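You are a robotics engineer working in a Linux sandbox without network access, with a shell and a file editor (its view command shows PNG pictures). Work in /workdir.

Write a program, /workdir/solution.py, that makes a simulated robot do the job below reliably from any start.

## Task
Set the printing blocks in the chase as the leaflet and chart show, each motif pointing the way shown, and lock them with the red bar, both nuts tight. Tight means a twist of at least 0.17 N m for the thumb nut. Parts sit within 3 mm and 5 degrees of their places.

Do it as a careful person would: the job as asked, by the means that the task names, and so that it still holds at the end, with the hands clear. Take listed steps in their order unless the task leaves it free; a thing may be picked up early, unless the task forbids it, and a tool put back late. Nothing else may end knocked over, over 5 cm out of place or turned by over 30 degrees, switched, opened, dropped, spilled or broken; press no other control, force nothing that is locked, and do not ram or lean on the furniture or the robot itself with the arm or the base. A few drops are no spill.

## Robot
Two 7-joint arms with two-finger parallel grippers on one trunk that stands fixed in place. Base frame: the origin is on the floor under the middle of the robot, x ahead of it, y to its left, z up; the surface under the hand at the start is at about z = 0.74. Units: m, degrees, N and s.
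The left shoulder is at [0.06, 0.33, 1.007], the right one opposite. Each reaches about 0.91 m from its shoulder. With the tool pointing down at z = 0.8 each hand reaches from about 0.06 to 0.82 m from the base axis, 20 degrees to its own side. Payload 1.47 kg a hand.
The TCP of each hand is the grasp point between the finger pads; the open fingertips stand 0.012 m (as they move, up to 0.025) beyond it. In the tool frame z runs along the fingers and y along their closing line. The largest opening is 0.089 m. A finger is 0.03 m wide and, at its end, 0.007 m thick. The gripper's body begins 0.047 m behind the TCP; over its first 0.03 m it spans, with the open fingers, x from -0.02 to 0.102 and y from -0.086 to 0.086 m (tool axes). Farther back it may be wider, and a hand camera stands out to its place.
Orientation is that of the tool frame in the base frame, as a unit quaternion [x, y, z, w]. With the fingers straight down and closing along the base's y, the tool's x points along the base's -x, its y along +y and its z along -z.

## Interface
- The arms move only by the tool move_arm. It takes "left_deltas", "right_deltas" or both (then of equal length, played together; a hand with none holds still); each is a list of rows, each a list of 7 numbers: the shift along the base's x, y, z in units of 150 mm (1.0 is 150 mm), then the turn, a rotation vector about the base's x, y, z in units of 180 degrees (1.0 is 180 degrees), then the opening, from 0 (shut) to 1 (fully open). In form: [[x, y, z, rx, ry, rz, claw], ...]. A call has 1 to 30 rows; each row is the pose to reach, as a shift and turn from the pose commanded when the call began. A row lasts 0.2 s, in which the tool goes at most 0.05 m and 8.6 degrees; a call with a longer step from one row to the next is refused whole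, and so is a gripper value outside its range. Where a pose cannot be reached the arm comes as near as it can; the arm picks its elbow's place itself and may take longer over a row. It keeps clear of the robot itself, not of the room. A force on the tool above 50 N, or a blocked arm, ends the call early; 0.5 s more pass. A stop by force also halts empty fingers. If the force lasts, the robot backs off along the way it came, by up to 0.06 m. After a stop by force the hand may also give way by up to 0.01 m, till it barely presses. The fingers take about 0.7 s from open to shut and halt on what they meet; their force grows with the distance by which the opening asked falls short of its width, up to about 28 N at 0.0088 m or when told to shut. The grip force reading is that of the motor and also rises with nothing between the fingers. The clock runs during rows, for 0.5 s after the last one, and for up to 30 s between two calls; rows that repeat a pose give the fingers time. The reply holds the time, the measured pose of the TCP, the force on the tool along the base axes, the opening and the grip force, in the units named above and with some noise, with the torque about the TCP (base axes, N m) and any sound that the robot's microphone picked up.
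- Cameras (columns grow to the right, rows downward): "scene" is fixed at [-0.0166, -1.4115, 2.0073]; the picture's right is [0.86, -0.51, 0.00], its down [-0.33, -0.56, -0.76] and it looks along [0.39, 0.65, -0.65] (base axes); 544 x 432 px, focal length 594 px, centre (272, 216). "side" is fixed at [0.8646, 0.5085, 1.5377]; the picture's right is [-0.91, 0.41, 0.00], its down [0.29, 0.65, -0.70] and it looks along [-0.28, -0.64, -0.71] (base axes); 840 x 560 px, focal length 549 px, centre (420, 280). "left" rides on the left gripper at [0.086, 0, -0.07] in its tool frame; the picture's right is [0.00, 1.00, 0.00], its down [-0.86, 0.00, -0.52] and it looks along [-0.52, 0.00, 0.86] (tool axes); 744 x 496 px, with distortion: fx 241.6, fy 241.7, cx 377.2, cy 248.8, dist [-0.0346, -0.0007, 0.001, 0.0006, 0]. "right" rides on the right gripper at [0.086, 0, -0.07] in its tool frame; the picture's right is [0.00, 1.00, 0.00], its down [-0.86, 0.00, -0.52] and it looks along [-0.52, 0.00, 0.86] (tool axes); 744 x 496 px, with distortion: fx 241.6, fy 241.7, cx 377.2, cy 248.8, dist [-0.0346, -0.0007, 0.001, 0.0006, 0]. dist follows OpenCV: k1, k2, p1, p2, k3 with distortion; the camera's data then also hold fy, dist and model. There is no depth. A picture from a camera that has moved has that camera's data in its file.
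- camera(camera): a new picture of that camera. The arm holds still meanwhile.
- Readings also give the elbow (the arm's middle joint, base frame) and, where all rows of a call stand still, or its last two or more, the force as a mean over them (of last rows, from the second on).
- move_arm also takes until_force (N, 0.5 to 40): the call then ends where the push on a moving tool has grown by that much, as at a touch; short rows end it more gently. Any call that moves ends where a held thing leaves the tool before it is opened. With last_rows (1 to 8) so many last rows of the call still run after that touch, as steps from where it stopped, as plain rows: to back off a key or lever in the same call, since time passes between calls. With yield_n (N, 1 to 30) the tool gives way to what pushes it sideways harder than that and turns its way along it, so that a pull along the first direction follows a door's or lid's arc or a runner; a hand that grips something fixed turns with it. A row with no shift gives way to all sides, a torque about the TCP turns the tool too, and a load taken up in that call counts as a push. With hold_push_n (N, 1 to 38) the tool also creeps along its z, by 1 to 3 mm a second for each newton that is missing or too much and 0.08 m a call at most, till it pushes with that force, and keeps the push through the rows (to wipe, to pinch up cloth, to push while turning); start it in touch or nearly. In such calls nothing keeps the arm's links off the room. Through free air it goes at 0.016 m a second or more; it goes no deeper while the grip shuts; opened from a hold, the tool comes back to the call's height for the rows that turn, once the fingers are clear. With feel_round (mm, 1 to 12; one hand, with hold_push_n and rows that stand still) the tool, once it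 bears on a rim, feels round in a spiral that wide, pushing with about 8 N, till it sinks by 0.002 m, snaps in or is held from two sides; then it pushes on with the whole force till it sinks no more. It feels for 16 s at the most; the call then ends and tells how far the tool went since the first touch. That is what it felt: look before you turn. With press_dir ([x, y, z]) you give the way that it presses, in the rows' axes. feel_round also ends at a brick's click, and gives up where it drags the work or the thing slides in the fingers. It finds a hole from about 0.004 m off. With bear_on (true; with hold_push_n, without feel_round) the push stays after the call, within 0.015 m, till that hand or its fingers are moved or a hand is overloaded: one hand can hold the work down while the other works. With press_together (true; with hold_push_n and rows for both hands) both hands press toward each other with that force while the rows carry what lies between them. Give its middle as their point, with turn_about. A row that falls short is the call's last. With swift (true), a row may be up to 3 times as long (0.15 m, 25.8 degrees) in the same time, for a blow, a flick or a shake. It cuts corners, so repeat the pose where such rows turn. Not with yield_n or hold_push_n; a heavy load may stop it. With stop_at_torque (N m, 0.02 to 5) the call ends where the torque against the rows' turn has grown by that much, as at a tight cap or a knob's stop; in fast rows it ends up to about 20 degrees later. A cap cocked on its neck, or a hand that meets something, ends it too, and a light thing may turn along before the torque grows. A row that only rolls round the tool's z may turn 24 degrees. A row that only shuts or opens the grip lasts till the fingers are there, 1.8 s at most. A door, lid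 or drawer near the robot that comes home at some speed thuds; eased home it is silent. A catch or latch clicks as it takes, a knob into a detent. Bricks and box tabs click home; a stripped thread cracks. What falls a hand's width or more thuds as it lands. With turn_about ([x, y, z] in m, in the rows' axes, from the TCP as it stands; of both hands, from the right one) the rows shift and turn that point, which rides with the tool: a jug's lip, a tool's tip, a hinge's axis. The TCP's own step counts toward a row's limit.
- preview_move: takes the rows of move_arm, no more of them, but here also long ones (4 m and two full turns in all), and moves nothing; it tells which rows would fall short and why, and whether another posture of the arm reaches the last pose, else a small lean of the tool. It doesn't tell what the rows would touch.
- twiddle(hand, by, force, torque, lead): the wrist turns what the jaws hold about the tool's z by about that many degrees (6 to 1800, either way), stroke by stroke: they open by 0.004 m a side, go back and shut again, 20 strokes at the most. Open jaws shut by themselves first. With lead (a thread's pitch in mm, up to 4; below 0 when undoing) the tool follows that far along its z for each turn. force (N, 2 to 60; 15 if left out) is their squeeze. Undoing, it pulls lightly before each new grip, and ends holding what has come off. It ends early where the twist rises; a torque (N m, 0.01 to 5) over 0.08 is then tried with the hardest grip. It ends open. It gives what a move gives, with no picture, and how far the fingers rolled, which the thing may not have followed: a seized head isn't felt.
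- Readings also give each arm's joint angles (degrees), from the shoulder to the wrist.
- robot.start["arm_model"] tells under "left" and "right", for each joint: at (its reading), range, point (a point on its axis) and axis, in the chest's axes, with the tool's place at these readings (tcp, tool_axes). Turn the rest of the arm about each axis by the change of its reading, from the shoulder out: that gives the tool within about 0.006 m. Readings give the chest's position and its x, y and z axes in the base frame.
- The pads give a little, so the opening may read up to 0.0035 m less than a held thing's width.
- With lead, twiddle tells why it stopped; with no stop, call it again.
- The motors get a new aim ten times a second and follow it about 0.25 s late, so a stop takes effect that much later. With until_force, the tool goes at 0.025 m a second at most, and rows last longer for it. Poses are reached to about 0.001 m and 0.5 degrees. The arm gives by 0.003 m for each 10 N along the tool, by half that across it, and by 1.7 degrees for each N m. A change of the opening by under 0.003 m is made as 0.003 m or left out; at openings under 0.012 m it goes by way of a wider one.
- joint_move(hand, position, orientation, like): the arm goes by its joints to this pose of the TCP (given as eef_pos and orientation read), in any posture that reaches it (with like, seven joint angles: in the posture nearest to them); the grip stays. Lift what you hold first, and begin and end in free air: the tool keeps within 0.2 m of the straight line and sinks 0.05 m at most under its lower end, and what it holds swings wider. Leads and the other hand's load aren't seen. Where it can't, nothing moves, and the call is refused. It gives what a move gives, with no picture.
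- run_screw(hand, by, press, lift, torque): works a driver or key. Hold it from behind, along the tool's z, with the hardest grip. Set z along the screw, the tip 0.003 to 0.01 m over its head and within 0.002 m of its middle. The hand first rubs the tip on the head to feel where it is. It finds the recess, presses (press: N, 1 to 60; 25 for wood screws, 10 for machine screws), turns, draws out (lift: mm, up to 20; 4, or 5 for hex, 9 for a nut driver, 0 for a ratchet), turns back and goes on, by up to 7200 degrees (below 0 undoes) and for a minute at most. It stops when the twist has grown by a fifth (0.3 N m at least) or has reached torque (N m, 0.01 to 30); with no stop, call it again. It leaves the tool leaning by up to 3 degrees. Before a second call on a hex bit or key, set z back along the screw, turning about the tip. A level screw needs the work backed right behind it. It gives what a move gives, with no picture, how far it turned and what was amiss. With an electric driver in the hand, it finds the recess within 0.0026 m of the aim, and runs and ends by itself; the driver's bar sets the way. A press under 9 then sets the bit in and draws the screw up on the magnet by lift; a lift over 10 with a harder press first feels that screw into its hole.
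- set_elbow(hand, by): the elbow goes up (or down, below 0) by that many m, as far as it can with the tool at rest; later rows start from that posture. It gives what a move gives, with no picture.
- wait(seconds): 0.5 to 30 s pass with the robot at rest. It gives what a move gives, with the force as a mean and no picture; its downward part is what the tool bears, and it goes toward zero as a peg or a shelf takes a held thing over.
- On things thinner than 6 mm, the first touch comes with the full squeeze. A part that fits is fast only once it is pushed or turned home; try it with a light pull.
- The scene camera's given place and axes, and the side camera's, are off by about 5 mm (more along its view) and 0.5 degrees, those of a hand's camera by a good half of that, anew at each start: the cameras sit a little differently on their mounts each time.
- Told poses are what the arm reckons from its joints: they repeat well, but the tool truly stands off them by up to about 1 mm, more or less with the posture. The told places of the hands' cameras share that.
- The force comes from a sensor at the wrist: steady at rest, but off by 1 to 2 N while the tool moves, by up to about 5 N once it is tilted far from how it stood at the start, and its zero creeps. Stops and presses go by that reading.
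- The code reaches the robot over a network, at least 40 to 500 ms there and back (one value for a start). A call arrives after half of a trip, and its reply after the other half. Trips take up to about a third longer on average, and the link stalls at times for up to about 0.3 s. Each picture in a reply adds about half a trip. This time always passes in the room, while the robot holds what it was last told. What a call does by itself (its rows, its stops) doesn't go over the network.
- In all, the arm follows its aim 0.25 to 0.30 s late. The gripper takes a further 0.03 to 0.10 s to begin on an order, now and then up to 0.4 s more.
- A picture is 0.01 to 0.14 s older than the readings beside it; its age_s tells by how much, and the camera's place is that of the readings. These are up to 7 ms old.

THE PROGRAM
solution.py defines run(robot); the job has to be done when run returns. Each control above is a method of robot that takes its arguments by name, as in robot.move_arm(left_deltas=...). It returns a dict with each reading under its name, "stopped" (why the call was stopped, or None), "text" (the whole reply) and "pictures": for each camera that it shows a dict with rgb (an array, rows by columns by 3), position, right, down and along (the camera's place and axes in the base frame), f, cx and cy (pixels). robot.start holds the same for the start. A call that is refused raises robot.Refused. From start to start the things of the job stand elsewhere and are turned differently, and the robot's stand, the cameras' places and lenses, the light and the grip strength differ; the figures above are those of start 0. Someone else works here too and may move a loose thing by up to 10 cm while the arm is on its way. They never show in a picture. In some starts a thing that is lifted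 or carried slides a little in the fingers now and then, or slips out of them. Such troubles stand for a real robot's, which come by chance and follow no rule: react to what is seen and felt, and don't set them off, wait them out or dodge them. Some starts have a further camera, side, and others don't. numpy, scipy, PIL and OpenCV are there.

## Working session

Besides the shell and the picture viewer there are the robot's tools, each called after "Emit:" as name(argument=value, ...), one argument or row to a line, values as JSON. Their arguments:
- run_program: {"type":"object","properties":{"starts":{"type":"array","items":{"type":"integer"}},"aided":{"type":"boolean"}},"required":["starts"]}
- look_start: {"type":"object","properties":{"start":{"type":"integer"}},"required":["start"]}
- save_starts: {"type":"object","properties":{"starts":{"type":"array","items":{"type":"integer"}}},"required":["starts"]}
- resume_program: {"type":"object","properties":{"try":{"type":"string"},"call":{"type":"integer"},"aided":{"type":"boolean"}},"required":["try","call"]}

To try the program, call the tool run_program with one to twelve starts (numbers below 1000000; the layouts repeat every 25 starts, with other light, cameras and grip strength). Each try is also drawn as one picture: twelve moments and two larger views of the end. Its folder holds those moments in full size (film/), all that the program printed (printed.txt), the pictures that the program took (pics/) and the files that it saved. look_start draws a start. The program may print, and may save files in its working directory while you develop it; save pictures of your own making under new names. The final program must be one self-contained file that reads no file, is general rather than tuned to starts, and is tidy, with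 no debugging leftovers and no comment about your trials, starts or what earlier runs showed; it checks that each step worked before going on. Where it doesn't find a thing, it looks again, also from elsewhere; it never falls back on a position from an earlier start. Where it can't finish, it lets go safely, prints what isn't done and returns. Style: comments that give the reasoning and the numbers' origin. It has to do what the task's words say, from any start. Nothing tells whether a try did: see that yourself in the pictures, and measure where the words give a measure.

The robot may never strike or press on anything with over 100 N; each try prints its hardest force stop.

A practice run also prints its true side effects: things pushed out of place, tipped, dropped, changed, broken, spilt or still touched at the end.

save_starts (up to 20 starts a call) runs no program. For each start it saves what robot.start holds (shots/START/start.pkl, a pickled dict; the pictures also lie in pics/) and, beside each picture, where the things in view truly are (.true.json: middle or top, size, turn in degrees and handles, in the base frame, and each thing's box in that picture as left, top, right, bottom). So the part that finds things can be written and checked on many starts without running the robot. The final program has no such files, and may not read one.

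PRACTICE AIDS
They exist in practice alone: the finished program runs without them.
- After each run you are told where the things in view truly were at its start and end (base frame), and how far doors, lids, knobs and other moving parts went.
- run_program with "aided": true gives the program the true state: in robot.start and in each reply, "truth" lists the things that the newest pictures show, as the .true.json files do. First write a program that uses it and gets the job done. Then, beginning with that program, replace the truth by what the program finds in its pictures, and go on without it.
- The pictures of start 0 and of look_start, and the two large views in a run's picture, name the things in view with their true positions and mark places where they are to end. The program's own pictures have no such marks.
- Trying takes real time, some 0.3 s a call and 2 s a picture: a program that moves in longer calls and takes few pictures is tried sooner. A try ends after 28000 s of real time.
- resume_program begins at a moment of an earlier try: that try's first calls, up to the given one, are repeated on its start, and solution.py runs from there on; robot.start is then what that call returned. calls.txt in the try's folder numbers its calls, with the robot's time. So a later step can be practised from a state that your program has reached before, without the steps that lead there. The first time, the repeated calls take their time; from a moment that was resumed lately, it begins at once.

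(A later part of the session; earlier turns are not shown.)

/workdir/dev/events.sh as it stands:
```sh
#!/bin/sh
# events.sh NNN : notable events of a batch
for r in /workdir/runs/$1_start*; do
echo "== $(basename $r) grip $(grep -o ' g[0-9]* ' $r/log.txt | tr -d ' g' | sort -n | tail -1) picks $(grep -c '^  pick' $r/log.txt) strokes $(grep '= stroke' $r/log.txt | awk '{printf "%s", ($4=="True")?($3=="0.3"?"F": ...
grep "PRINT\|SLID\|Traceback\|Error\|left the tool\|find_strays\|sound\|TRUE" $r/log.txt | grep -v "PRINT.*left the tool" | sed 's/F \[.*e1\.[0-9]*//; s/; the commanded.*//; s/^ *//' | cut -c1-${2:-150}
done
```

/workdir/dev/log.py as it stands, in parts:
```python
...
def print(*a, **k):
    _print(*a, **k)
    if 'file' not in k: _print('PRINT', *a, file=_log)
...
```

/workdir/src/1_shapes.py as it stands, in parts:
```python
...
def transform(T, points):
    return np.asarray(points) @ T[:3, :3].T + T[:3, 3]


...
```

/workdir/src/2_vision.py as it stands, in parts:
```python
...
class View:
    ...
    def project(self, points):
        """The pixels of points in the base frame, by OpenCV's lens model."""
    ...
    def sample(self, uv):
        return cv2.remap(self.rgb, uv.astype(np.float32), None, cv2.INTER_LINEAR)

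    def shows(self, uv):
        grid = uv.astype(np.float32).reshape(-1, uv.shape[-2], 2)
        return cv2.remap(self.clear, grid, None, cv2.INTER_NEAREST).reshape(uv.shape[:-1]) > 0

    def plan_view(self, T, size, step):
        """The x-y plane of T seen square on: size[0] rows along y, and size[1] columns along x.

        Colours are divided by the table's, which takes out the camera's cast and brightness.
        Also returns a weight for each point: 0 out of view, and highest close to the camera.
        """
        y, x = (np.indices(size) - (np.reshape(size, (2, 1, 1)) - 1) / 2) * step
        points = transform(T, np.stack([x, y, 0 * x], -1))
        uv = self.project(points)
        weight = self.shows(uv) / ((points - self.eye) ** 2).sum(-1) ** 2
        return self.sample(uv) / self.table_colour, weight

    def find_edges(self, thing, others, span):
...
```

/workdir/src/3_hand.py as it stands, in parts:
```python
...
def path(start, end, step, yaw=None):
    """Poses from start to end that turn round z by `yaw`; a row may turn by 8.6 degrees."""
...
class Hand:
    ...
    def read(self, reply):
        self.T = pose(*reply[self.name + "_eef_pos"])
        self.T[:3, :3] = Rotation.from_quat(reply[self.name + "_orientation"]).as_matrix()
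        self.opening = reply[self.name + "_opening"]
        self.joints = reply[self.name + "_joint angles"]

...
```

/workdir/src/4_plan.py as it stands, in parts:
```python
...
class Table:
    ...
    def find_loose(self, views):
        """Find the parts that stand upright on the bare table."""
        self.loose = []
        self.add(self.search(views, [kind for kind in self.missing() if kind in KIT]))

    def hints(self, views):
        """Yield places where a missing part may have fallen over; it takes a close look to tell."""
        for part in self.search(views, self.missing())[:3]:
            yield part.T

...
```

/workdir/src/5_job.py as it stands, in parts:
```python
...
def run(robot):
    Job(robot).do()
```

```bash
cd /workdir; ls runs/003_start0/pics | head -30; python - <<'E'
import cv2,glob,numpy as np,os
fs=sorted(glob.glob('runs/023_start47/pics/*.png'),key=lambda f:int(os.path.basename(f).split('_')[0]))
print(len(fs),[os.path.basename(f) for f in fs[:16]],[os.path.basename(f) for f in fs[-14:]])
E
```

```text
000_left.json
000_left.png
000_right.json
000_right.png
000_scene.json
000_scene.png
000_side.json
000_side.png
003_right.json
003_right.png
006_right.json
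006_right.png
008_right.json
008_right.png
011_right.json
011_right.png
016_left.json
016_left.png
018_left.json
018_left.png
021_left.json
021_left.png
74 ['000_scene.png', '000_left.png', '000_right.png', '000_side.png', '006_left.png', '009_left.png', '013_left.png', '016_left.png', '022_right.png', '026_right.png', '029_right.png', '033_right.png', '037_right.png', '043_right.png', '048_right.png', '059_right.png'] ['323_right.png', '327_right.png', '332_right.png', '336_right.png', '340_right.png', '344_right.png', '349_right.png', '353_right.png', '358_right.png', '440_right.png', '444_right.png', '448_right.png', '454_right.png', '535_right.png']
```

```bash
cd /workdir; python - <<'E'
import cv2,numpy as np
a=cv2.imread('runs/003_start0/pics/008_right.png'); b=cv2.imread('runs/003_start0/pics/018_left.png'); c=cv2.imread('runs/023_start47/pics/535_right.png'); d=cv2.imread('runs/003_start0/pics/011_right.png')
cv2.imwrite('/tmp/a.png',np.vstack([np.hstack([a,b]),np.hstack([d,c])]))
E
```

```text
(no output)
```

View /tmp/a.png

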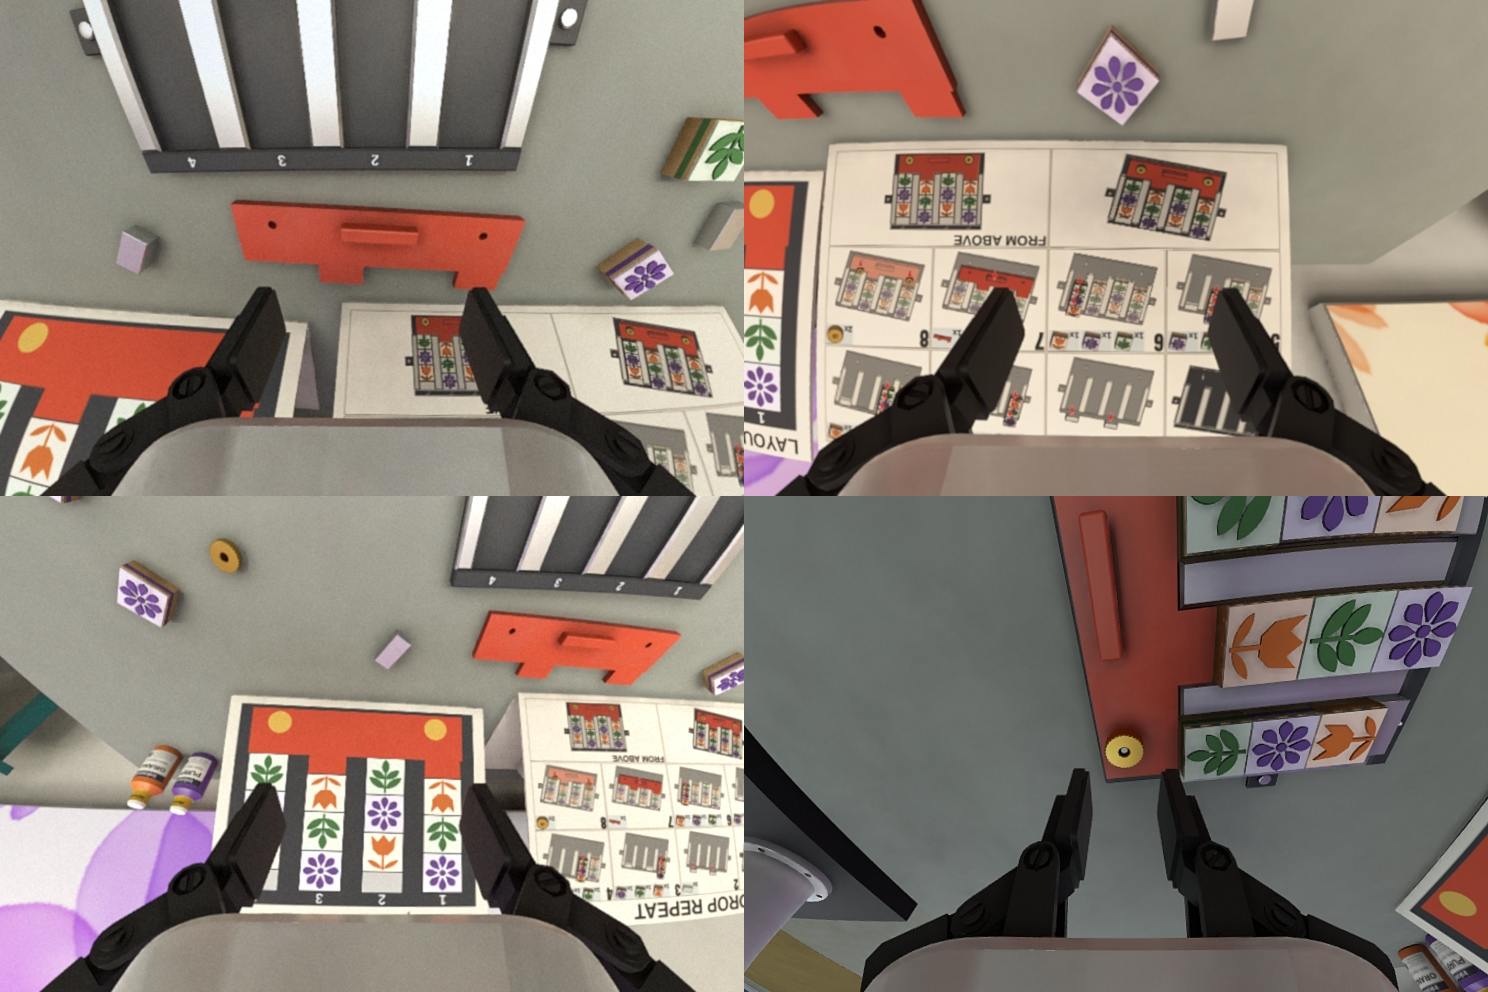

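```bash
cd /workdir; python - <<'E'
import cv2,numpy as np
d=cv2.imread('runs/003_start0/pics/011_right.png')[190:420,220:500]
c=cv2.imread('runs/023_start47/pics/535_right.png')[0:300,300:744]
d=cv2.resize(cv2.rotate(d,cv2.ROTATE_180),None,fx=3,fy=3,interpolation=cv2.INTER_CUBIC)
c=cv2.rotate(c,cv2.ROTATE_90_COUNTERCLOCKWISE); c=cv2.resize(c,(int(c.shape[1]*690/c.shape[0]),690),interpolation=cv2.INTER_CUBIC)
cv2.imwrite('/tmp/a.png',np.hstack([d,cv2.convertScaleAbs(c,alpha=1.4)]))
E
```

```text
(no output)
```

View /tmp/a.png

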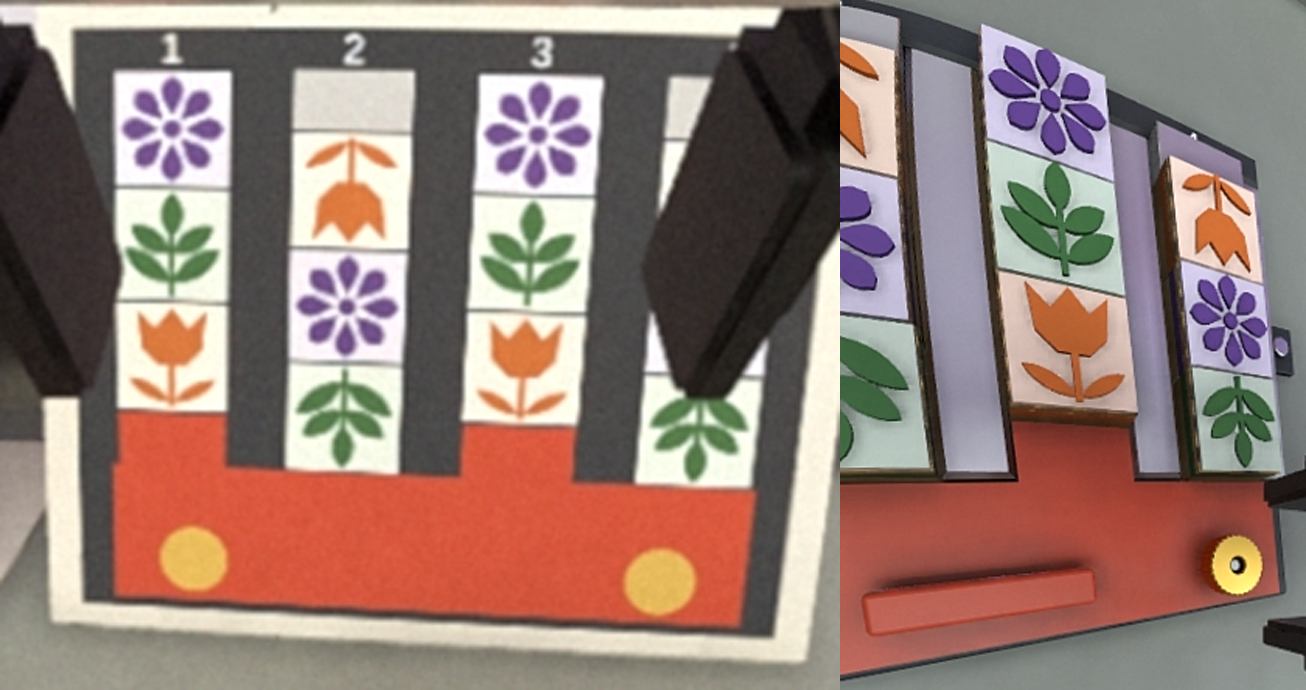

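Emit:
run_program(
  starts=[48,49,50,51,52,53,54,55,56,57,58,65],
)

```text
start 48: the program ran to its end; ended at 941 s after 546 calls; force stops 0; side effects: none; picture: runs/024_start48/film.png
truly, at the start (base frame, m): flower block middle [0.474, 0.119, 0.752], turned 18.0 degrees; leaf block middle [0.466, 0.281, 0.752], turned -28.0 degrees; tulip block middle [0.542, -0.263, 0.752], turned -44.0 degrees; half spacer middle [0.631, 0.148, 0.748], turned -176.0 degrees; tulip block middle [0.437, 0.38, 0.752], turned 56.0 degrees; flower block middle [0.418, -0.154, 0.752], turned -87.0 degrees; leaf block middle [0.557, 0.188, 0.752], turned 114.0 degrees; flower block middle [0.723, -0.429, 0.752], turned -34.0 degrees; leaf block middle [0.459, -0.335, 0.752], turned 120.0 degrees; tulip block middle [0.587, 0.269, 0.752], turned -82.0 degrees; half spacer middle [0.55, -0.516, 0.748], turned 157.0 degrees; tulip block middle [0.622, -0.332, 0.752], turned -58.0 degrees; flower block middle [0.728, -0.339, 0.752], turned 107.0 degrees; leaf block middle [0.418, -0.072, 0.752], turned -17.0 degrees; locking bar middle [0.738, 0.033, 0.751], turned 109.0 degrees; thumb nut middle [0.392, 0.247, 0.746], turned 117.0 degrees
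truly, at the end (base frame, m): flower block middle [0.68, -0.006, 0.76], turned 0.0 degrees; leaf block middle [0.64, -0.007, 0.76], turned -90.0 degrees; tulip block middle [0.6, -0.131, 0.76], turned -90.0 degrees; half spacer middle [0.69, -0.193, 0.756], turned -90.0 degrees; tulip block middle [0.66, -0.069, 0.76], turned 90.0 degrees; flower block middle [0.62, -0.069, 0.76], turned 0.0 degrees; leaf block middle [0.58, -0.069, 0.76], turned 90.0 degrees; flower block middle [0.62, -0.192, 0.76], turned 0.0 degrees; leaf block middle [0.58, -0.193, 0.76], turned 90.0 degrees; tulip block middle [0.6, -0.007, 0.76], turned -90.0 degrees; half spacer middle [0.69, -0.068, 0.756], turned -90.0 degrees; tulip block middle [0.66, -0.192, 0.76], turned 90.0 degrees; flower block middle [0.68, -0.131, 0.76], turned 90.0 degrees; leaf block middle [0.64, -0.13, 0.76], turned -90.0 degrees; locking bar middle [0.542, -0.1, 0.759], turned -90.0 degrees; thumb nut middle [0.522, -0.015, 0.764], turned 138.0 degrees
the bar: the bar isn't where it was
Done.

start 49: the program ran to its end; ended at 1133 s after 568 calls; force stops 0; side effects: none; picture: runs/024_start49/film.png
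truly, at the start (base frame, m): flower block middle [0.63, 0.213, 0.752], turned -118.0 degrees; leaf block middle [0.542, 0.033, 0.752], turned -43.0 degrees; tulip block middle [0.411, -0.378, 0.752], turned 84.0 degrees; half spacer middle [0.741, 0.093, 0.748], turned 143.0 degrees; tulip block middle [0.48, 0.29, 0.752], turned -64.0 degrees; flower block middle [0.544, -0.384, 0.752], turned 44.0 degrees; leaf block middle [0.344, -0.037, 0.752], turned 92.0 degrees; flower block middle [0.729, -0.446, 0.752], turned 7.0 degrees; leaf block middle [0.652, -0.59, 0.752], turned 144.0 degrees; tulip block middle [0.336, 0.063, 0.752], turned 168.0 degrees; half spacer middle [0.691, -0.331, 0.748], turned 24.0 degrees; tulip block middle [0.427, -0.121, 0.752], turned 100.0 degrees; flower block middle [0.626, -0.429, 0.752], turned 156.0 degrees; leaf block middle [0.617, 0.31, 0.752], turned 163.0 degrees; locking bar middle [0.757, -0.132, 0.751], turned -90.0 degrees; thumb nut middle [0.676, 0.113, 0.746], turned 17.0 degrees
truly, at the end (base frame, m): flower block middle [0.62, -0.119, 0.76], turned -90.0 degrees; leaf block middle [0.64, -0.057, 0.76], turned -90.0 degrees; tulip block middle [0.66, -0.243, 0.76], turned 90.0 degrees; half spacer middle [0.69, -0.242, 0.756], turned -90.0 degrees; tulip block middle [0.6, -0.057, 0.76], turned -90.0 degrees; flower block middle [0.68, -0.056, 0.76], turned 90.0 degrees; leaf block middle [0.58, -0.243, 0.76], turned 90.0 degrees; flower block middle [0.62, -0.243, 0.76], turned 0.0 degrees; leaf block middle [0.64, -0.18, 0.76], turned -90.0 degrees; tulip block middle [0.66, -0.118, 0.76], turned 90.0 degrees; half spacer middle [0.69, -0.119, 0.756], turned 90.0 degrees; tulip block middle [0.6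, -0.181, 0.76], turned -90.0 degrees; flower block middle [0.68, -0.181, 0.76], turned -180.0 degrees; leaf block middle [0.58, -0.119, 0.76], turned 90.0 degrees; locking bar middle [0.542, -0.15, 0.759], turned -90.0 degrees; thumb nut middle [0.522, -0.065, 0.764], turned 28.0 degrees
the flower of column 3: the part isn't in the fingers as it should be
Done.

start 50: the program did not end by itself; ended at 38 s after 28 calls; force stops 0; side effects: none; picture: runs/024_start50/film.png
truly, at the start (base frame, m): flower block middle [0.801, 0.067, 0.752], turned 141.0 degrees; leaf block middle [0.695, 0.07, 0.752], turned -88.0 degrees; tulip block middle [0.54, -0.382, 0.752], turned 26.0 degrees; half spacer middle [0.757, 0.133, 0.748], turned -173.0 degrees; tulip block middle [0.549, 0.082, 0.752], turned 53.0 degrees; flower block middle [0.718, -0.624, 0.752], turned 138.0 degrees; leaf block middle [0.534, -0.013, 0.752], turned -51.0 degrees; flower block middle [0.524, -0.535, 0.752], turned 142.0 degrees; leaf block middle [0.376, -0.312, 0.752], turned -8.0 degrees; tulip block middle [0.473, 0.055, 0.752], turned 4.0 degrees; half spacer middle [0.782, -0.38, 0.748], turned 142.0 degrees; tulip block middle [0.399, -0.207, 0.752], turned -20.0 degrees; flower block middle [0.615, -0.644, 0.752], turned 139.0 degrees; leaf block middle [0.604, 0.195, 0.752], turned -147.0 degrees; locking bar middle [0.783, -0.167, 0.751], turned -93.0 degrees; thumb nut middle [0.556, 0.288, 0.746], turned -93.0 degrees
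truly, at the end (base frame, m): flower block middle [0.801, 0.067, 0.752], turned 141.0 degrees; leaf block middle [0.695, 0.07, 0.752], turned -88.0 degrees; tulip block middle [0.54, -0.382, 0.752], turned 26.0 degrees; half spacer middle [0.757, 0.133, 0.748], turned -173.0 degrees; tulip block middle [0.549, 0.082, 0.752], turned 53.0 degrees; flower block middle [0.718, -0.624, 0.752], turned 138.0 degrees; leaf block middle [0.534, -0.013, 0.752], turned -51.0 degrees; flower block middle [0.524, -0.535, 0.752], turned 142.0 degrees; leaf block middle [0.376, -0.312, 0.752], turned -8.0 degrees; tulip block middle [0.473, 0.055, 0.752], turned 4.0 degrees; half spacer middle [0.782, -0.38, 0.748], turned 142.0 degrees; tulip block middle [0.399, -0.207, 0.752], turned -20.0 degrees; flower block middle [0.615, -0.644, 0.752], turned 139.0 degrees; leaf block middle [0.604, 0.195, 0.752], turned -147.0 degrees; locking bar middle [0.783, -0.167, 0.751], turned -93.0 degrees; thumb nut middle [0.556, 0.288, 0.746], turned -93.0 degrees

start 51: the program ran to its end; ended at 913 s after 503 calls; force stops 0; side effects: none; picture: runs/024_start51/film.png
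truly, at the start (base frame, m): flower block middle [0.555, 0.253, 0.752], turned 25.0 degrees; leaf block middle [0.748, 0.139, 0.752], turned 83.0 degrees; tulip block middle [0.522, -0.339, 0.752], turned -4.0 degrees; half spacer middle [0.678, 0.341, 0.748], turned 25.0 degrees; tulip block middle [0.767, 0.242, 0.752], turned 166.0 degrees; flower block middle [0.459, -0.253, 0.752], turned -174.0 degrees; leaf block middle [0.425, -0.005, 0.752], turned -39.0 degrees; flower block middle [0.527, -0.478, 0.752], turned 158.0 degrees; leaf block middle [0.448, -0.089, 0.752], turned 141.0 degrees; tulip block middle [0.565, 0.132, 0.752], turned 157.0 degrees; half spacer middle [0.744, -0.415, 0.748], turned 73.0 degrees; tulip block middle [0.671, -0.293, 0.752], turned 162.0 degrees; flower block middle [0.772, -0.311, 0.752], turned -143.0 degrees; leaf block middle [0.44, 0.262, 0.752], turned 108.0 degrees; locking bar middle [0.762, -0.124, 0.751], turned 91.0 degrees; thumb nut middle [0.687, 0.066, 0.746], turned -125.0 degrees
truly, at the end (base frame, m): flower block middle [0.68, -0.006, 0.76], turned 0.0 degrees; leaf block middle [0.58, -0.193, 0.76], turned 90.0 degrees; tulip block middle [0.6, -0.131, 0.76], turned -90.0 degrees; half spacer middle [0.69, -0.069, 0.756], turned -90.0 degrees; tulip block middle [0.66, -0.193, 0.76], turned 90.0 degrees; flower block middle [0.62, -0.068, 0.76], turned -180.0 degrees; leaf block middle [0.64, -0.007, 0.76], turned -90.0 degrees; flower block middle [0.68, -0.13, 0.76], turned -180.0 degrees; leaf block middle [0.64, -0.131, 0.76], turned -90.0 degrees; tulip block middle [0.6, -0.007, 0.76], turned -90.0 degrees; half spacer middle [0.69, -0.192, 0.756], turned 90.0 degrees; tulip block middle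 [0.66, -0.068, 0.76], turned 90.0 degrees; flower block middle [0.62, -0.192, 0.76], turned 180.0 degrees; leaf block middle [0.58, -0.069, 0.76], turned 90.0 degrees; locking bar middle [0.543, -0.1, 0.759], turned -90.0 degrees; thumb nut middle [0.522, -0.015, 0.764], turned -114.0 degrees
Done.

start 52: the program ran to its end; ended at 1017 s after 546 calls; force stops 0; side effects: none; picture: runs/024_start52/film.png
truly, at the start (base frame, m): flower block middle [0.654, 0.375, 0.752], turned -59.0 degrees; leaf block middle [0.677, 0.303, 0.752], turned 91.0 degrees; tulip block middle [0.351, -0.135, 0.752], turned 68.0 degrees; half spacer middle [0.396, 0.216, 0.748], turned 0.0 degrees; tulip block middle [0.453, 0.478, 0.752], turned -92.0 degrees; flower block middle [0.363, 0.1, 0.752], turned 156.0 degrees; leaf block middle [0.472, 0.239, 0.752], turned 87.0 degrees; flower block middle [0.56, -0.263, 0.752], turned -148.0 degrees; leaf block middle [0.782, -0.059, 0.752], turned -148.0 degrees; tulip block middle [0.554, 0.412, 0.752], turned -23.0 degrees; half spacer middle [0.714, -0.134, 0.748], turned 87.0 degrees; tulip block middle [0.586, -0.111, 0.752], turned -124.0 degrees; flower block middle [0.785, -0.302, 0.752], turned -12.0 degrees; leaf block middle [0.784, 0.419, 0.752], turned 97.0 degrees; locking bar middle [0.794, 0.1, 0.751], turned -90.0 degrees; thumb nut middle [0.585, 0.292, 0.746], turned 15.0 degrees
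truly, at the end (base frame, m): flower block middle [0.68, 0.193, 0.76], turned -90.0 degrees; leaf block middle [0.64, 0.193, 0.76], turned -90.0 degrees; tulip block middle [0.66, 0.007, 0.76], turned 90.0 degrees; half spacer middle [0.69, 0.131, 0.756], turned -90.0 degrees; tulip block middle [0.6, 0.193, 0.76], turned -90.0 degrees; flower block middle [0.62, 0.131, 0.76], turned 180.0 degrees; leaf block middle [0.58, 0.131, 0.76], turned 90.0 degrees; flower block middle [0.68, 0.069, 0.76], turned 180.0 degrees; leaf block middle [0.64, 0.069, 0.76], turned -90.0 degrees; tulip block middle [0.66, 0.131, 0.76], turned 90.0 degrees; half spacer middle [0.69, 0.007, 0.756], turned 90.0 degrees; tulip block middle [0.6, 0.069, 0.76], turned -90.0 degrees; flower block middle [0.62, 0.007, 0.76], turned 0.0 degrees; leaf block middle [0.58, 0.007, 0.76], turned 90.0 degrees; locking bar middle [0.542, 0.099, 0.759], turned -90.0 degrees; thumb nut middle [0.522, 0.185, 0.764], turned 25.0 degrees
the tulip of column 4: stopped in row 15 (right hand): the held thing left the tool; the commanded pose is now the measured one
Done.

start 53: the program ran to its end; ended at 954 s after 513 calls; force stops 0; side effects: none; picture: runs/024_start53/film.png
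truly, at the start (base frame, m): flower block middle [0.61, 0.233, 0.752], turned -151.0 degrees; leaf block middle [0.704, 0.318, 0.752], turned 21.0 degrees; tulip block middle [0.783, -0.27, 0.752], turned -169.0 degrees; half spacer middle [0.438, 0.115, 0.748], turned -23.0 degrees; tulip block middle [0.709, 0.17, 0.752], turned -82.0 degrees; flower block middle [0.392, -0.105, 0.752], turned 51.0 degrees; leaf block middle [0.79, 0.273, 0.752], turned -93.0 degrees; flower block middle [0.552, -0.448, 0.752], turned -71.0 degrees; leaf block middle [0.47, -0.075, 0.752], turned 95.0 degrees; tulip block middle [0.514, 0.17, 0.752], turned 61.0 degrees; half spacer middle [0.681, -0.173, 0.748], turned -56.0 degrees; tulip block middle [0.783, -0.174, 0.752], turned 12.0 degrees; flower block middle [0.372, -0.189, 0.752], turned 38.0 degrees; leaf block middle [0.571, 0.436, 0.752], turned 65.0 degrees; locking bar middle [0.765, -0.006, 0.751], turned -86.0 degrees; thumb nut middle [0.478, 0.255, 0.746], turned -126.0 degrees
truly, at the end (base frame, m): flower block middle [0.68, 0.093, 0.76], turned -180.0 degrees; leaf block middle [0.64, 0.093, 0.76], turned -90.0 degrees; tulip block middle [0.6, -0.03, 0.76], turned -90.0 degrees; half spacer middle [0.69, 0.031, 0.756], turned -90.0 degrees; tulip block middle [0.6, 0.093, 0.76], turned -90.0 degrees; flower block middle [0.62, 0.031, 0.76], turned 90.0 degrees; leaf block middle [0.64, -0.031, 0.76], turned -90.0 degrees; flower block middle [0.62, -0.093, 0.76], turned -90.0 degrees; leaf block middle [0.58, -0.092, 0.76], turned 90.0 degrees; tulip block middle [0.66, 0.031, 0.76], turned 90.0 degrees; half spacer middle [0.69, -0.092, 0.756], turned 90.0 degrees; tulip block middle [0.66, -0.093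, 0.76], turned 90.0 degrees; flower block middle [0.68, -0.03, 0.76], turned 0.0 degrees; leaf block middle [0.58, 0.031, 0.76], turned 90.0 degrees; locking bar middle [0.542, 0.0, 0.759], turned -90.0 degrees; thumb nut middle [0.522, 0.085, 0.764], turned -129.0 degrees
the tulip of column 4: stopped in row 7 (right hand): the held thing left the tool; the commanded pose is now the measured one
Done.

start 54: the program ran to its end; ended at 876 s after 482 calls; force stops 0; side effects: none; picture: runs/024_start54/film.png
truly, at the start (base frame, m): flower block middle [0.473, -0.138, 0.752], turned 116.0 degrees; leaf block middle [0.596, 0.047, 0.752], turned -152.0 degrees; tulip block middle [0.423, -0.346, 0.752], turned -16.0 degrees; half spacer middle [0.38, -0.147, 0.748], turned 108.0 degrees; tulip block middle [0.786, 0.1, 0.752], turned 7.0 degrees; flower block middle [0.594, -0.516, 0.752], turned 140.0 degrees; leaf block middle [0.591, -0.022, 0.752], turned 103.0 degrees; flower block middle [0.777, -0.41, 0.752], turned 104.0 degrees; leaf block middle [0.76, -0.472, 0.752], turned -82.0 degrees; tulip block middle [0.643, 0.28, 0.752], turned 55.0 degrees; half spacer middle [0.687, -0.494, 0.748], turned 167.0 degrees; tulip block middle [0.423, -0.265, 0.752], turned 174.0 degrees; flower block middle [0.594, -0.654, 0.752], turned 85.0 degrees; leaf block middle [0.359, -0.058, 0.752], turned -48.0 degrees; locking bar middle [0.778, -0.143, 0.751], turned 105.0 degrees; thumb nut middle [0.694, 0.11, 0.746], turned -80.0 degrees
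truly, at the end (base frame, m): flower block middle [0.68, -0.106, 0.76], turned 90.0 degrees; leaf block middle [0.58, -0.168, 0.76], turned 90.0 degrees; tulip block middle [0.6, -0.106, 0.76], turned -90.0 degrees; half spacer middle [0.69, -0.169, 0.756], turned 90.0 degrees; tulip block middle [0.66, -0.293, 0.76], turned 90.0 degrees; flower block middle [0.62, -0.169, 0.76], turned -180.0 degrees; leaf block middle [0.579, -0.292, 0.76], turned 90.0 degrees; flower block middle [0.62, -0.292, 0.76], turned 90.0 degrees; leaf block middle [0.64, -0.23, 0.76], turned -90.0 degrees; tulip block middle [0.6, -0.23, 0.76], turned -90.0 degrees; half spacer middle [0.69, -0.292, 0.756], turned -90.0 degrees; tulip block middle [0.66, -0.168, 0.76], turned 90.0 degrees; flower block middle [0.68, -0.231, 0.76], turned 90.0 degrees; leaf block middle [0.64, -0.106, 0.76], turned -90.0 degrees; locking bar middle [0.542, -0.2, 0.759], turned -90.0 degrees; thumb nut middle [0.522, -0.115, 0.764], turned -144.0 degrees
Done.

start 55: the program did not end by itself; ended at 45 s after 28 calls; force stops 0; side effects: none; picture: runs/024_start55/film.png
truly, at the start (base frame, m): flower block middle [0.615, 0.255, 0.752], turned 27.0 degrees; leaf block middle [0.421, 0.428, 0.752], turned -9.0 degrees; tulip block middle [0.667, -0.224, 0.752], turned 103.0 degrees; half spacer middle [0.807, 0.211, 0.748], turned 77.0 degrees; tulip block middle [0.57, 0.166, 0.752], turned 131.0 degrees; flower block middle [0.81, -0.395, 0.752], turned 112.0 degrees; leaf block middle [0.677, 0.171, 0.752], turned -164.0 degrees; flower block middle [0.556, -0.487, 0.752], turned 96.0 degrees; leaf block middle [0.806, -0.299, 0.752], turned 76.0 degrees; tulip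 block middle [0.74, 0.311, 0.752], turned 134.0 degrees; half spacer middle [0.618, -0.376, 0.748], turned 102.0 degrees; tulip block middle [0.582, -0.304, 0.752], turned -35.0 degrees; flower block middle [0.33, -0.248, 0.752], turned 78.0 degrees; leaf block middle [0.717, 0.433, 0.752], turned 160.0 degrees; locking bar middle [0.781, 0.016, 0.751], turned -80.0 degrees; thumb nut middle [0.747, 0.182, 0.746], turned 101.0 degrees
truly, at the end (base frame, m): flower block middle [0.615, 0.255, 0.752], turned 27.0 degrees; leaf block middle [0.421, 0.428, 0.752], turned -9.0 degrees; tulip block middle [0.667, -0.224, 0.752], turned 103.0 degrees; half spacer middle [0.807, 0.211, 0.748], turned 77.0 degrees; tulip block middle [0.57, 0.166, 0.752], turned 131.0 degrees; flower block middle [0.81, -0.395, 0.752], turned 112.0 degrees; leaf block middle [0.677, 0.171, 0.752], turned -164.0 degrees; flower block middle [0.556, -0.487, 0.752], turned 96.0 degrees; leaf block middle [0.806, -0.299, 0.752], turned 76.0 degrees; tulip block middle [0.74, 0.311, 0.752], turned 134.0 degrees; half spacer middle [0.618, -0.376, 0.748], turned 102.0 degrees; tulip block middle [0.582, -0.304, 0.752], turned -35.0 degrees; flower block middle [0.33, -0.248, 0.752], turned 78.0 degrees; leaf block middle [0.717, 0.433, 0.752], turned 160.0 degrees; locking bar middle [0.781, 0.016, 0.751], turned -80.0 degrees; thumb nut middle [0.747, 0.182, 0.746], turned 101.0 degrees

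start 56: the program ran to its end; ended at 998 s after 559 calls; force stops 0; side effects: none; picture: runs/024_start56/film.png
truly, at the start (base frame, m): flower block middle [0.484, -0.093, 0.752], turned 179.0 degrees; leaf block middle [0.794, 0.179, 0.752], turned 101.0 degrees; tulip block middle [0.51, -0.489, 0.752], turned -133.0 degrees; half spacer middle [0.503, 0.05, 0.748], turned -54.0 degrees; tulip block middle [0.657, 0.407, 0.752], turned -111.0 degrees; flower block middle [0.465, -0.299, 0.752], turned 20.0 degrees; leaf block middle [0.584, 0.28, 0.752], turned 138.0 degrees; flower block middle [0.631, -0.443, 0.752], turned 138.0 degrees; leaf block middle [0.605, -0.246, 0.752], turned -130.0 degrees; tulip block middle [0.581, 0.188, 0.752], turned -123.0 degrees; half spacer middle [0.643, -0.371, 0.748], turned -119.0 degrees; tulip block middle [0.713, -0.506, 0.752], turned -163.0 degrees; flower block middle [0.554, -0.314, 0.752], turned 85.0 degrees; leaf block middle [0.6, 0.115, 0.752], turned 80.0 degrees; locking bar middle [0.854, -0.01, 0.751], turned -90.0 degrees; thumb nut middle [0.415, 0.132, 0.746], turned 89.0 degrees
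truly, at the end (base frame, m): flower block middle [0.73, 0.043, 0.76], turned 180.0 degrees; leaf block middle [0.63, -0.143, 0.76], turned 90.0 degrees; tulip block middle [0.65, -0.08, 0.76], turned -90.0 degrees; half spacer middle [0.74, -0.018, 0.756], turned -90.0 degrees; tulip block middle [0.65, 0.043, 0.76], turned -90.0 degrees; flower block middle [0.67, -0.019, 0.76], turned 0.0 degrees; leaf block middle [0.69, 0.043, 0.76], turned -90.0 degrees; flower block middle [0.67, -0.143, 0.76], turned -180.0 degrees; leaf block middle [0.69, -0.08, 0.76], turned -90.0 degrees; tulip block middle [0.71, -0.019, 0.76], turned 90.0 degrees; half spacer middle [0.74, -0.143, 0.756], turned -90.0 degrees; tulip block middle [0.71, -0.142, 0.76], turned 90.0 degrees; flower block middle [0.73, -0.08, 0.76], turned 90.0 degrees; leaf block middle [0.63, -0.019, 0.76], turned 90.0 degrees; locking bar middle [0.592, -0.05, 0.759], turned -90.0 degrees; thumb nut middle [0.572, 0.035, 0.764], turned 47.0 degrees
the spacer of column 4: the part isn't in the fingers as it should be
Done.

start 57: the program ran to its end; ended at 883 s after 465 calls; force stops 0; side effects: none; picture: runs/024_start57/film.png
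truly, at the start (base frame, m): flower block middle [0.416, 0.193, 0.752], turned -154.0 degrees; leaf block middle [0.702, 0.006, 0.752], turned 123.0 degrees; tulip block middle [0.68, -0.633, 0.752], turned -98.0 degrees; half spacer middle [0.534, 0.032, 0.748], turned 179.0 degrees; tulip block middle [0.486, 0.118, 0.752], turned 3.0 degrees; flower block middle [0.663, -0.397, 0.752], turned -161.0 degrees; leaf block middle [0.435, -0.115, 0.752], turned -4.0 degrees; flower block middle [0.686, -0.566, 0.752], turned 78.0 degrees; leaf block middle [0.767, -0.497, 0.752], turned -131.0 degrees; tulip block middle [0.789, 0.01, 0.752], turned 89.0 degrees; half spacer middle [0.627, -0.525, 0.748], turned -51.0 degrees; tulip block middle [0.457, -0.267, 0.752], turned 109.0 degrees; flower block middle [0.354, -0.217, 0.752], turned -140.0 degrees; leaf block middle [0.353, -0.039, 0.752], turned 11.0 degrees; locking bar middle [0.798, -0.168, 0.751], turned -84.0 degrees; thumb nut middle [0.591, 0.214, 0.746], turned 48.0 degrees
truly, at the end (base frame, m): flower block middle [0.68, -0.106, 0.76], turned -180.0 degrees; leaf block middle [0.58, -0.292, 0.76], turned 90.0 degrees; tulip block middle [0.6, -0.23, 0.76], turned -90.0 degrees; half spacer middle [0.69, -0.168, 0.756], turned -90.0 degrees; tulip block middle [0.6, -0.106, 0.76], turned -90.0 degrees; flower block middle [0.68, -0.231, 0.76], turned -180.0 degrees; leaf block middle [0.58, -0.168, 0.76], turned 90.0 degrees; flower block middle [0.62, -0.293, 0.76], turned 90.0 degrees; leaf block middle [0.64, -0.231, 0.76], turned -90.0 degrees; tulip block middle [0.66, -0.293, 0.76], turned 90.0 degrees; half spacer middle [0.69, -0.293, 0.756], turned 90.0 degrees; tulip block middle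 [0.66, -0.168, 0.76], turned 90.0 degrees; flower block middle [0.62, -0.168, 0.76], turned -180.0 degrees; leaf block middle [0.64, -0.106, 0.76], turned -90.0 degrees; locking bar middle [0.543, -0.199, 0.759], turned -90.0 degrees; thumb nut middle [0.522, -0.115, 0.764], turned -1.0 degrees
Done.

start 58: the program ran to its end; ended at 1104 s after 517 calls; force stops 0; side effects: none; picture: runs/024_start58/film.png
truly, at the start (base frame, m): flower block middle [0.647, 0.367, 0.752], turned 137.0 degrees; leaf block middle [0.73, 0.152, 0.752], turned -81.0 degrees; tulip block middle [0.405, -0.07, 0.752], turned -40.0 degrees; half spacer middle [0.58, 0.278, 0.748], turned 79.0 degrees; tulip block middle [0.687, 0.441, 0.752], turned -75.0 degrees; flower block middle [0.692, -0.266, 0.752], turned -35.0 degrees; leaf block middle [0.459, 0.344, 0.752], turned 19.0 degrees; flower block middle [0.819, -0.333, 0.752], turned 27.0 degrees; leaf block middle [0.37, -0.205, 0.752], turned -21.0 degrees; tulip block middle [0.456, 0.078, 0.752], turned -39.0 degrees; half spacer middle [0.532, -0.301, 0.748], turned -25.0 degrees; tulip block middle [0.602, -0.406, 0.752], turned 0.0 degrees; flower block middle [0.513, -0.176, 0.752], turned -28.0 degrees; leaf block middle [0.774, 0.223, 0.752], turned 44.0 degrees; locking bar middle [0.771, -0.003, 0.751], turned -93.0 degrees; thumb nut middle [0.514, 0.151, 0.746], turned -121.0 degrees
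truly, at the end (base frame, m): flower block middle [0.68, 0.093, 0.76], turned 90.0 degrees; leaf block middle [0.64, -0.031, 0.76], turned -90.0 degrees; tulip block middle [0.6, -0.031, 0.76], turned -90.0 degrees; half spacer middle [0.69, 0.031, 0.756], turned -90.0 degrees; tulip block middle [0.6, 0.093, 0.76], turned -90.0 degrees; flower block middle [0.68, -0.03, 0.76], turned 0.0 degrees; leaf block middle [0.64, 0.093, 0.76], turned -90.0 degrees; flower block middle [0.62, -0.093, 0.76], turned 0.0 degrees; leaf block middle [0.58, 0.031, 0.76], turned 90.0 degrees; tulip block middle [0.66, 0.031, 0.76], turned 90.0 degrees; half spacer middle [0.69, -0.092, 0.756], turned 90.0 degrees; tulip block middle [0.66, -0.093, 0.76], turned 90.0 degrees; flower block middle [0.62, 0.031, 0.76], turned 0.0 degrees; leaf block middle [0.58, -0.093, 0.76], turned 90.0 degrees; locking bar middle [0.542, 0.0, 0.759], turned -90.0 degrees; thumb nut middle [0.522, 0.085, 0.764], turned -61.0 degrees
Done.

start 65: the program ran to its end; ended at 1006 s after 558 calls; force stops 0; side effects: none; picture: runs/024_start65/film.png
truly, at the start (base frame, m): flower block middle [0.824, 0.103, 0.752], turned -145.0 degrees; leaf block middle [0.607, 0.243, 0.752], turned -6.0 degrees; tulip block middle [0.419, -0.291, 0.752], turned -75.0 degrees; half spacer middle [0.402, -0.032, 0.748], turned -101.0 degrees; tulip block middle [0.712, 0.343, 0.752], turned -101.0 degrees; flower block middle [0.451, -0.116, 0.752], turned -129.0 degrees; leaf block middle [0.663, 0.054, 0.752], turned 164.0 degrees; flower block middle [0.618, -0.474, 0.752], turned 174.0 degrees; leaf block middle [0.49, -0.636, 0.752], turned 133.0 degrees; tulip block middle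 [0.589, 0.126, 0.752], turned 179.0 degrees; half spacer middle [0.704, -0.412, 0.748], turned 103.0 degrees; tulip block middle [0.519, -0.327, 0.752], turned 128.0 degrees; flower block middle [0.545, -0.49, 0.752], turned -125.0 degrees; leaf block middle [0.496, 0.269, 0.752], turned 63.0 degrees; locking bar middle [0.758, -0.197, 0.751], turned -90.0 degrees; thumb nut middle [0.732, 0.111, 0.746], turned 173.0 degrees
truly, at the end (base frame, m): flower block middle [0.62, -0.243, 0.76], turned 180.0 degrees; leaf block middle [0.64, -0.057, 0.76], turned -90.0 degrees; tulip block middle [0.6, -0.18, 0.76], turned -90.0 degrees; half spacer middle [0.69, -0.242, 0.756], turned -90.0 degrees; tulip block middle [0.6, -0.057, 0.76], turned -90.0 degrees; flower block middle [0.68, -0.056, 0.76], turned -180.0 degrees; leaf block middle [0.58, -0.243, 0.76], turned 90.0 degrees; flower block middle [0.62, -0.119, 0.76], turned -180.0 degrees; leaf block middle [0.64, -0.18, 0.76], turned -90.0 degrees; tulip block middle [0.66, -0.118, 0.76], turned 90.0 degrees; half spacer middle [0.69, -0.118, 0.756], turned -90.0 degrees; tulip block middle [0.66, -0.243, 0.76], turned 90.0 degrees; flower block middle [0.68, -0.181, 0.76], turned -90.0 degrees; leaf block middle [0.58, -0.119, 0.76], turned 90.0 degrees; locking bar middle [0.543, -0.15, 0.759], turned -90.0 degrees; thumb nut middle [0.522, -0.065, 0.764], turned -178.0 degrees
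the spacer of column 2: stopped in row 9 (right hand): the held thing left the tool; the commanded pose is now the measured one
the bar: the part isn't in the fingers as it should be
Done.
```

```bash
cd /workdir; for s in 50 55; do echo == $s; cat runs/024_start$s/printed.txt | tail -20; tail -5 runs/024_start$s/log.txt | cut -c1-400; tail -3 runs/024_start$s/calls.txt | cut -c1-200; ls -la --time-style=full-iso runs/024_start$s | cut -c25-; done; nproc; free -m
```

```text
== 50
      .26 37s join r [369.3 -100.0 940.6] h0.3 o88.8 g0 F [0.0, 1.0, 0.1] tz-0.070 [ 38 -26   5 153 -25  37  60] e1.29  
      .27 38s move r [370.6 -99.5 939.4] h-0.6 o88.8 g0 F [-0.1, 1.0, 0.0] tz-0.070 [ 38 -26   5 154 -25  36  61] e1.29  
      [shot 7 right call 28 ]
   calibrate [-0.2  1.   3.2] 1.00
      fit chase [0, 1, 2, 3, 4, 5, 6, 7] pre 0.81 score 0.69 (700.7 -198.2 740.0 y0.1 t0.0) d [2.7 1.8 0. ] [0.  0.  0.1]
26 36.6 s joint_move
27 37.8 s move_arm
28 38.0 s camera

t    4096 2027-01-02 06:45:00.213789064 +0000 .
t    4096 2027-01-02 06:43:52.493786589 +0000 ..
t     522 1970-01-01 00:00:00.000000000 +0000 calls.txt
t    4096 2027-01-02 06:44:59.897789052 +0000 film
t 1133522 1970-01-01 00:00:00.000000000 +0000 film.png
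t     532 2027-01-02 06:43:51.719416817 +0000 fits.pkl
t    2882 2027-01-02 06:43:51.713786560 +0000 log.txt
t    4096 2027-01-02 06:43:50.744581036 +0000 pics
t       0 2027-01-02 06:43:16.156515107 +0000 printed.txt
t    8164 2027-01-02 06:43:50.777786526 +0000 shots.pkl
t   82740 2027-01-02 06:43:15.866319034 +0000 solution.py
== 55
      .26 43s join r [369.3 -99.4 939.7] h-0.0 o88.8 g0 F [0.0, -0.1, -0.3] tz0.010 [ 38 -26   5 154 -25  36  61] e1.29  
      .27 44s move r [370.7 -100.8 940.9] h-0.1 o88.8 g0 F [-0.6, -0.2, 0.0] tz0.010 [ 38 -26   5 153 -25  37  60] e1.29  
      [shot 7 right call 28 ]
   calibrate [3.1 1.2 1.9] 1.00
      fit chase [0, 1, 2, 3, 4, 5, 6, 7] pre 0.82 score 0.80 (700.5 -0.5 740.0 y-0.1 t0.0) d [ 2.5 -0.5  0. ] [ 0.   0.  -0.1]
26 42.8 s joint_move
27 44.1 s move_arm
28 44.5 s camera

t    4096 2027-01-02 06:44:55.805788903 +0000 .
t    4096 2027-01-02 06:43:52.493786589 +0000 ..
t     524 1970-01-01 00:00:00.000000000 +0000 calls.txt
t    4096 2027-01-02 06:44:55.421788889 +0000 film
t 1174843 1970-01-01 00:00:00.000000000 +0000 film.png
t     532 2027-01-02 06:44:10.238802344 +0000 fits.pkl
t    2889 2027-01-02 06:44:10.233787237 +0000 log.txt
t    4096 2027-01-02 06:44:08.363300195 +0000 pics
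t       0 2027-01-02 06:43:35.184129963 +0000 printed.txt
t    8164 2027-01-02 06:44:08.417787171 +0000 shots.pkl
t   82740 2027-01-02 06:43:34.735729410 +0000 solution.py
2
               total        used        free      shared  buff/cache   available
Mem:            3984         355        3461          13         395        3629
Swap:              0           0           0
```

```bash
cd /workdir; dev/events.sh 024 130 | grep -v "SLID\|find_strays"; for r in runs/024*; do echo $r $(stat -c %y $r/solution.py | cut -c12-19) $(stat -c %y $r/log.txt | cut -c12-19) $(grep -m1 "= find_loose" $r/log.txt | awk '{print $NF}'); done
```

```text
== 024_start48 grip 29 picks 19 strokes .............TfFFT.............TFffT
PRINT the bar: the bar isn't where it was
PRINT Done.
== 024_start49 grip 29 picks 18 strokes .............TfffT.............TFfFT
.196 424s move r [675.7 -180.7 814.2] h0.0 o20.0 g3  uf stopped in row 3 (right hand): the held thing left the tool
PRINT the flower of column 3: the part isn't in the fingers as it should be
PRINT Done.
== 024_start50 grip 0 picks 0 strokes 
== 024_start51 grip 28 picks 18 strokes .............TfffT.............TfffT
PRINT Done.
== 024_start52 grip 29 picks 17 strokes .............TFffT.............TFffT
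.243 486s move r [655.7 6.6 824.1] h0.0 o4.4 g4   stopped in row 15 (right hand): the held thing left the tool
PRINT Done.
== 024_start53 grip 28 picks 18 strokes .............TfffT.............TfffT
.217 434s move r [661.1 -199.1 829.4] h12.1 o0.0 g21   stopped in row 7 (right hand): the held thing left the tool
PRINT Done.
== 024_start54 grip 29 picks 18 strokes .............TfffT.............TfffT
PRINT Done.
== 024_start55 grip 0 picks 0 strokes 
== 024_start56 grip 22 picks 18 strokes ..............TfffT.............TfffT
PRINT the spacer of column 4: the part isn't in the fingers as it should be
PRINT Done.
== 024_start57 grip 29 picks 18 strokes .............TFFfT.............TFFfT
PRINT Done.
== 024_start58 grip 29 picks 17 strokes .............TffFT.............TFFFT
PRINT Done.
== 024_start65 grip 25 picks 19 strokes .............TfffT.............TfffT
.34 70s move r [539.4 -75.9 830.0] h84.2 o0.0 g19   stopped in row 9 (right hand): the held thing left the tool
PRINT the bar: the part isn't in the fingers as it should be
PRINT Done.
runs/024_start48 06:43:52 06:59:36 21.5s
runs/024_start49 06:43:31 07:02:02 21.7s
runs/024_start50 06:43:15 06:43:51
runs/024_start51 06:43:50 06:59:17 21.8s
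runs/024_start52 06:43:48 07:01:07 21.6s
runs/024_start53 06:43:35 07:00:16 21.6s
runs/024_start54 06:43:15 06:57:49 21.5s
runs/024_start55 06:43:34 06:44:10
runs/024_start56 06:43:35 07:00:21 39.9s
runs/024_start57 06:43:52 06:58:53 21.6s
runs/024_start58 06:43:15 07:01:57 21.1s
runs/024_start65 06:43:14 07:00:21 20.7s
```

```bash
cd /workdir; python - <<'E'
def sub(path, pairs):
    s=open(path).read()
    for a,b in pairs:
        assert s.count(a)==1,(path,s.count(a),a)
        s=s.replace(a,b)
    open(path,'w').write(s)
sub('src/2_vision.py',[
('''        y, x = (np.indices(size) - (np.reshape(size, (2, 1, 1)) - 1) / 2) * step
        points = transform(T, np.stack([x, y, 0 * x], -1))
        uv = self.project(points)
        weight = self.shows(uv) / ((points - self.eye) ** 2).sum(-1) ** 2
        return self.sample(uv) / self.table_colour, weight
''','''        y, x = ((np.arange(count) - (count - 1) / 2) * step for count in size)
        colours, weight = np.empty((*size, 3), np.float32), np.empty(size, np.float32)
        for first in range(0, len(y), 32):      # in strips, as the whole table has two million points
            rows = slice(first, first + 32)
            points = T[:3, 3] + x[:, None] * T[:3, 0] + y[rows, None, None] * T[:3, 1]
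            uv = self.project(points)
            colours[rows] = self.sample(uv) / self.table_colour
            weight[rows] = self.shows(uv) / ((points - self.eye) ** 2).sum(-1) ** 2
        return colours, weight
''')])
E
python dev/t30.py 024_start50; cat >> dev/t30.py <<'E'
if len(sys.argv)>2:
    import cProfile,pstats
    cProfile.run('tb.find_loose(vs)','/tmp/prof'); pstats.Stats('/tmp/prof').sort_stats('tottime').print_stats(8)
    list(tb.hints(vs)); tb.loose=[p for p in tb.loose if p.kind in('bar',)]; t=time.process_time(); list(tb.hints(vs)); print('hints',peak(),time.process_time()-t)
E
python dev/t30.py 024_start55 p | cut -c1-160
```

```text
imports 43
module 94
views 159
chase 162 0.4s
loose 290 12.9s
[] ba(762.8,-164.0)0.92 nu(690.5,-529.9)0.85 le(604.3,195.4)0.83 fl(615.3,-642.2)0.83 le(534.4,-11.8)0.82 fl(719.0,-621.7)0.80 le(695.3,71.6)0.80 nu(556.0,287.8)0.79 fl(800.8,69.2)0.77 tu(548.6,83.2)0.75 le(376.1,-311.3)0.75 tu(473.3,55.9)0.74 tu(399.1,-205.8)0.73 fl(524.7,-533.2)0.72 sp(782.6,-378.0)0.70 tu(541.0,-380.4)0.70 sp(756.7,134.6)0.61
imports 43
module 94
views 159
chase 162 0.4s
loose 290 12.8s
[] ba(761.1,11.8)0.93 nu(747.1,181.7)0.87 le(677.0,169.9)0.83 fl(809.5,-394.6)0.82 le(717.8,432.8)0.82 tu(739.9,310.3)0.80 tu(570.4,165.7)0.79 fl(615.4,254.0)0.
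Sat Jan  2 07:04:21 2027    /tmp/prof

         1710766 function calls in 12.495 seconds

   Ordered by: internal time
   List reduced from 181 to 8 due to restriction <8>

   ncalls  tottime  percall  cumtime  percall filename:lineno(function)
    34692    2.768    0.000    3.181    0.000 /workdir/src/2_vision.py:30(project)
    49867    2.763    0.000    2.763    0.000 {method 'reduce' of 'numpy.ufunc' objects}
      276    1.933    0.007    1.933    0.007 {matchTemplate}
       48    1.351    0.028    5.500    0.115 /workdir/src/2_vision.py:70(plan_view)
     7404    0.971    0.000    0.971    0.000 {remap}
      276    0.556    0.002    0.556    0.002 {warpAffine}
      936    0.275    0.000    0.275    0.000 {method 'nonzero' of 'numpy.ndarray' objects}
      276    0.221    0.001    0.221    0.001 {dilate}


hints 290 21.752783375000003
```

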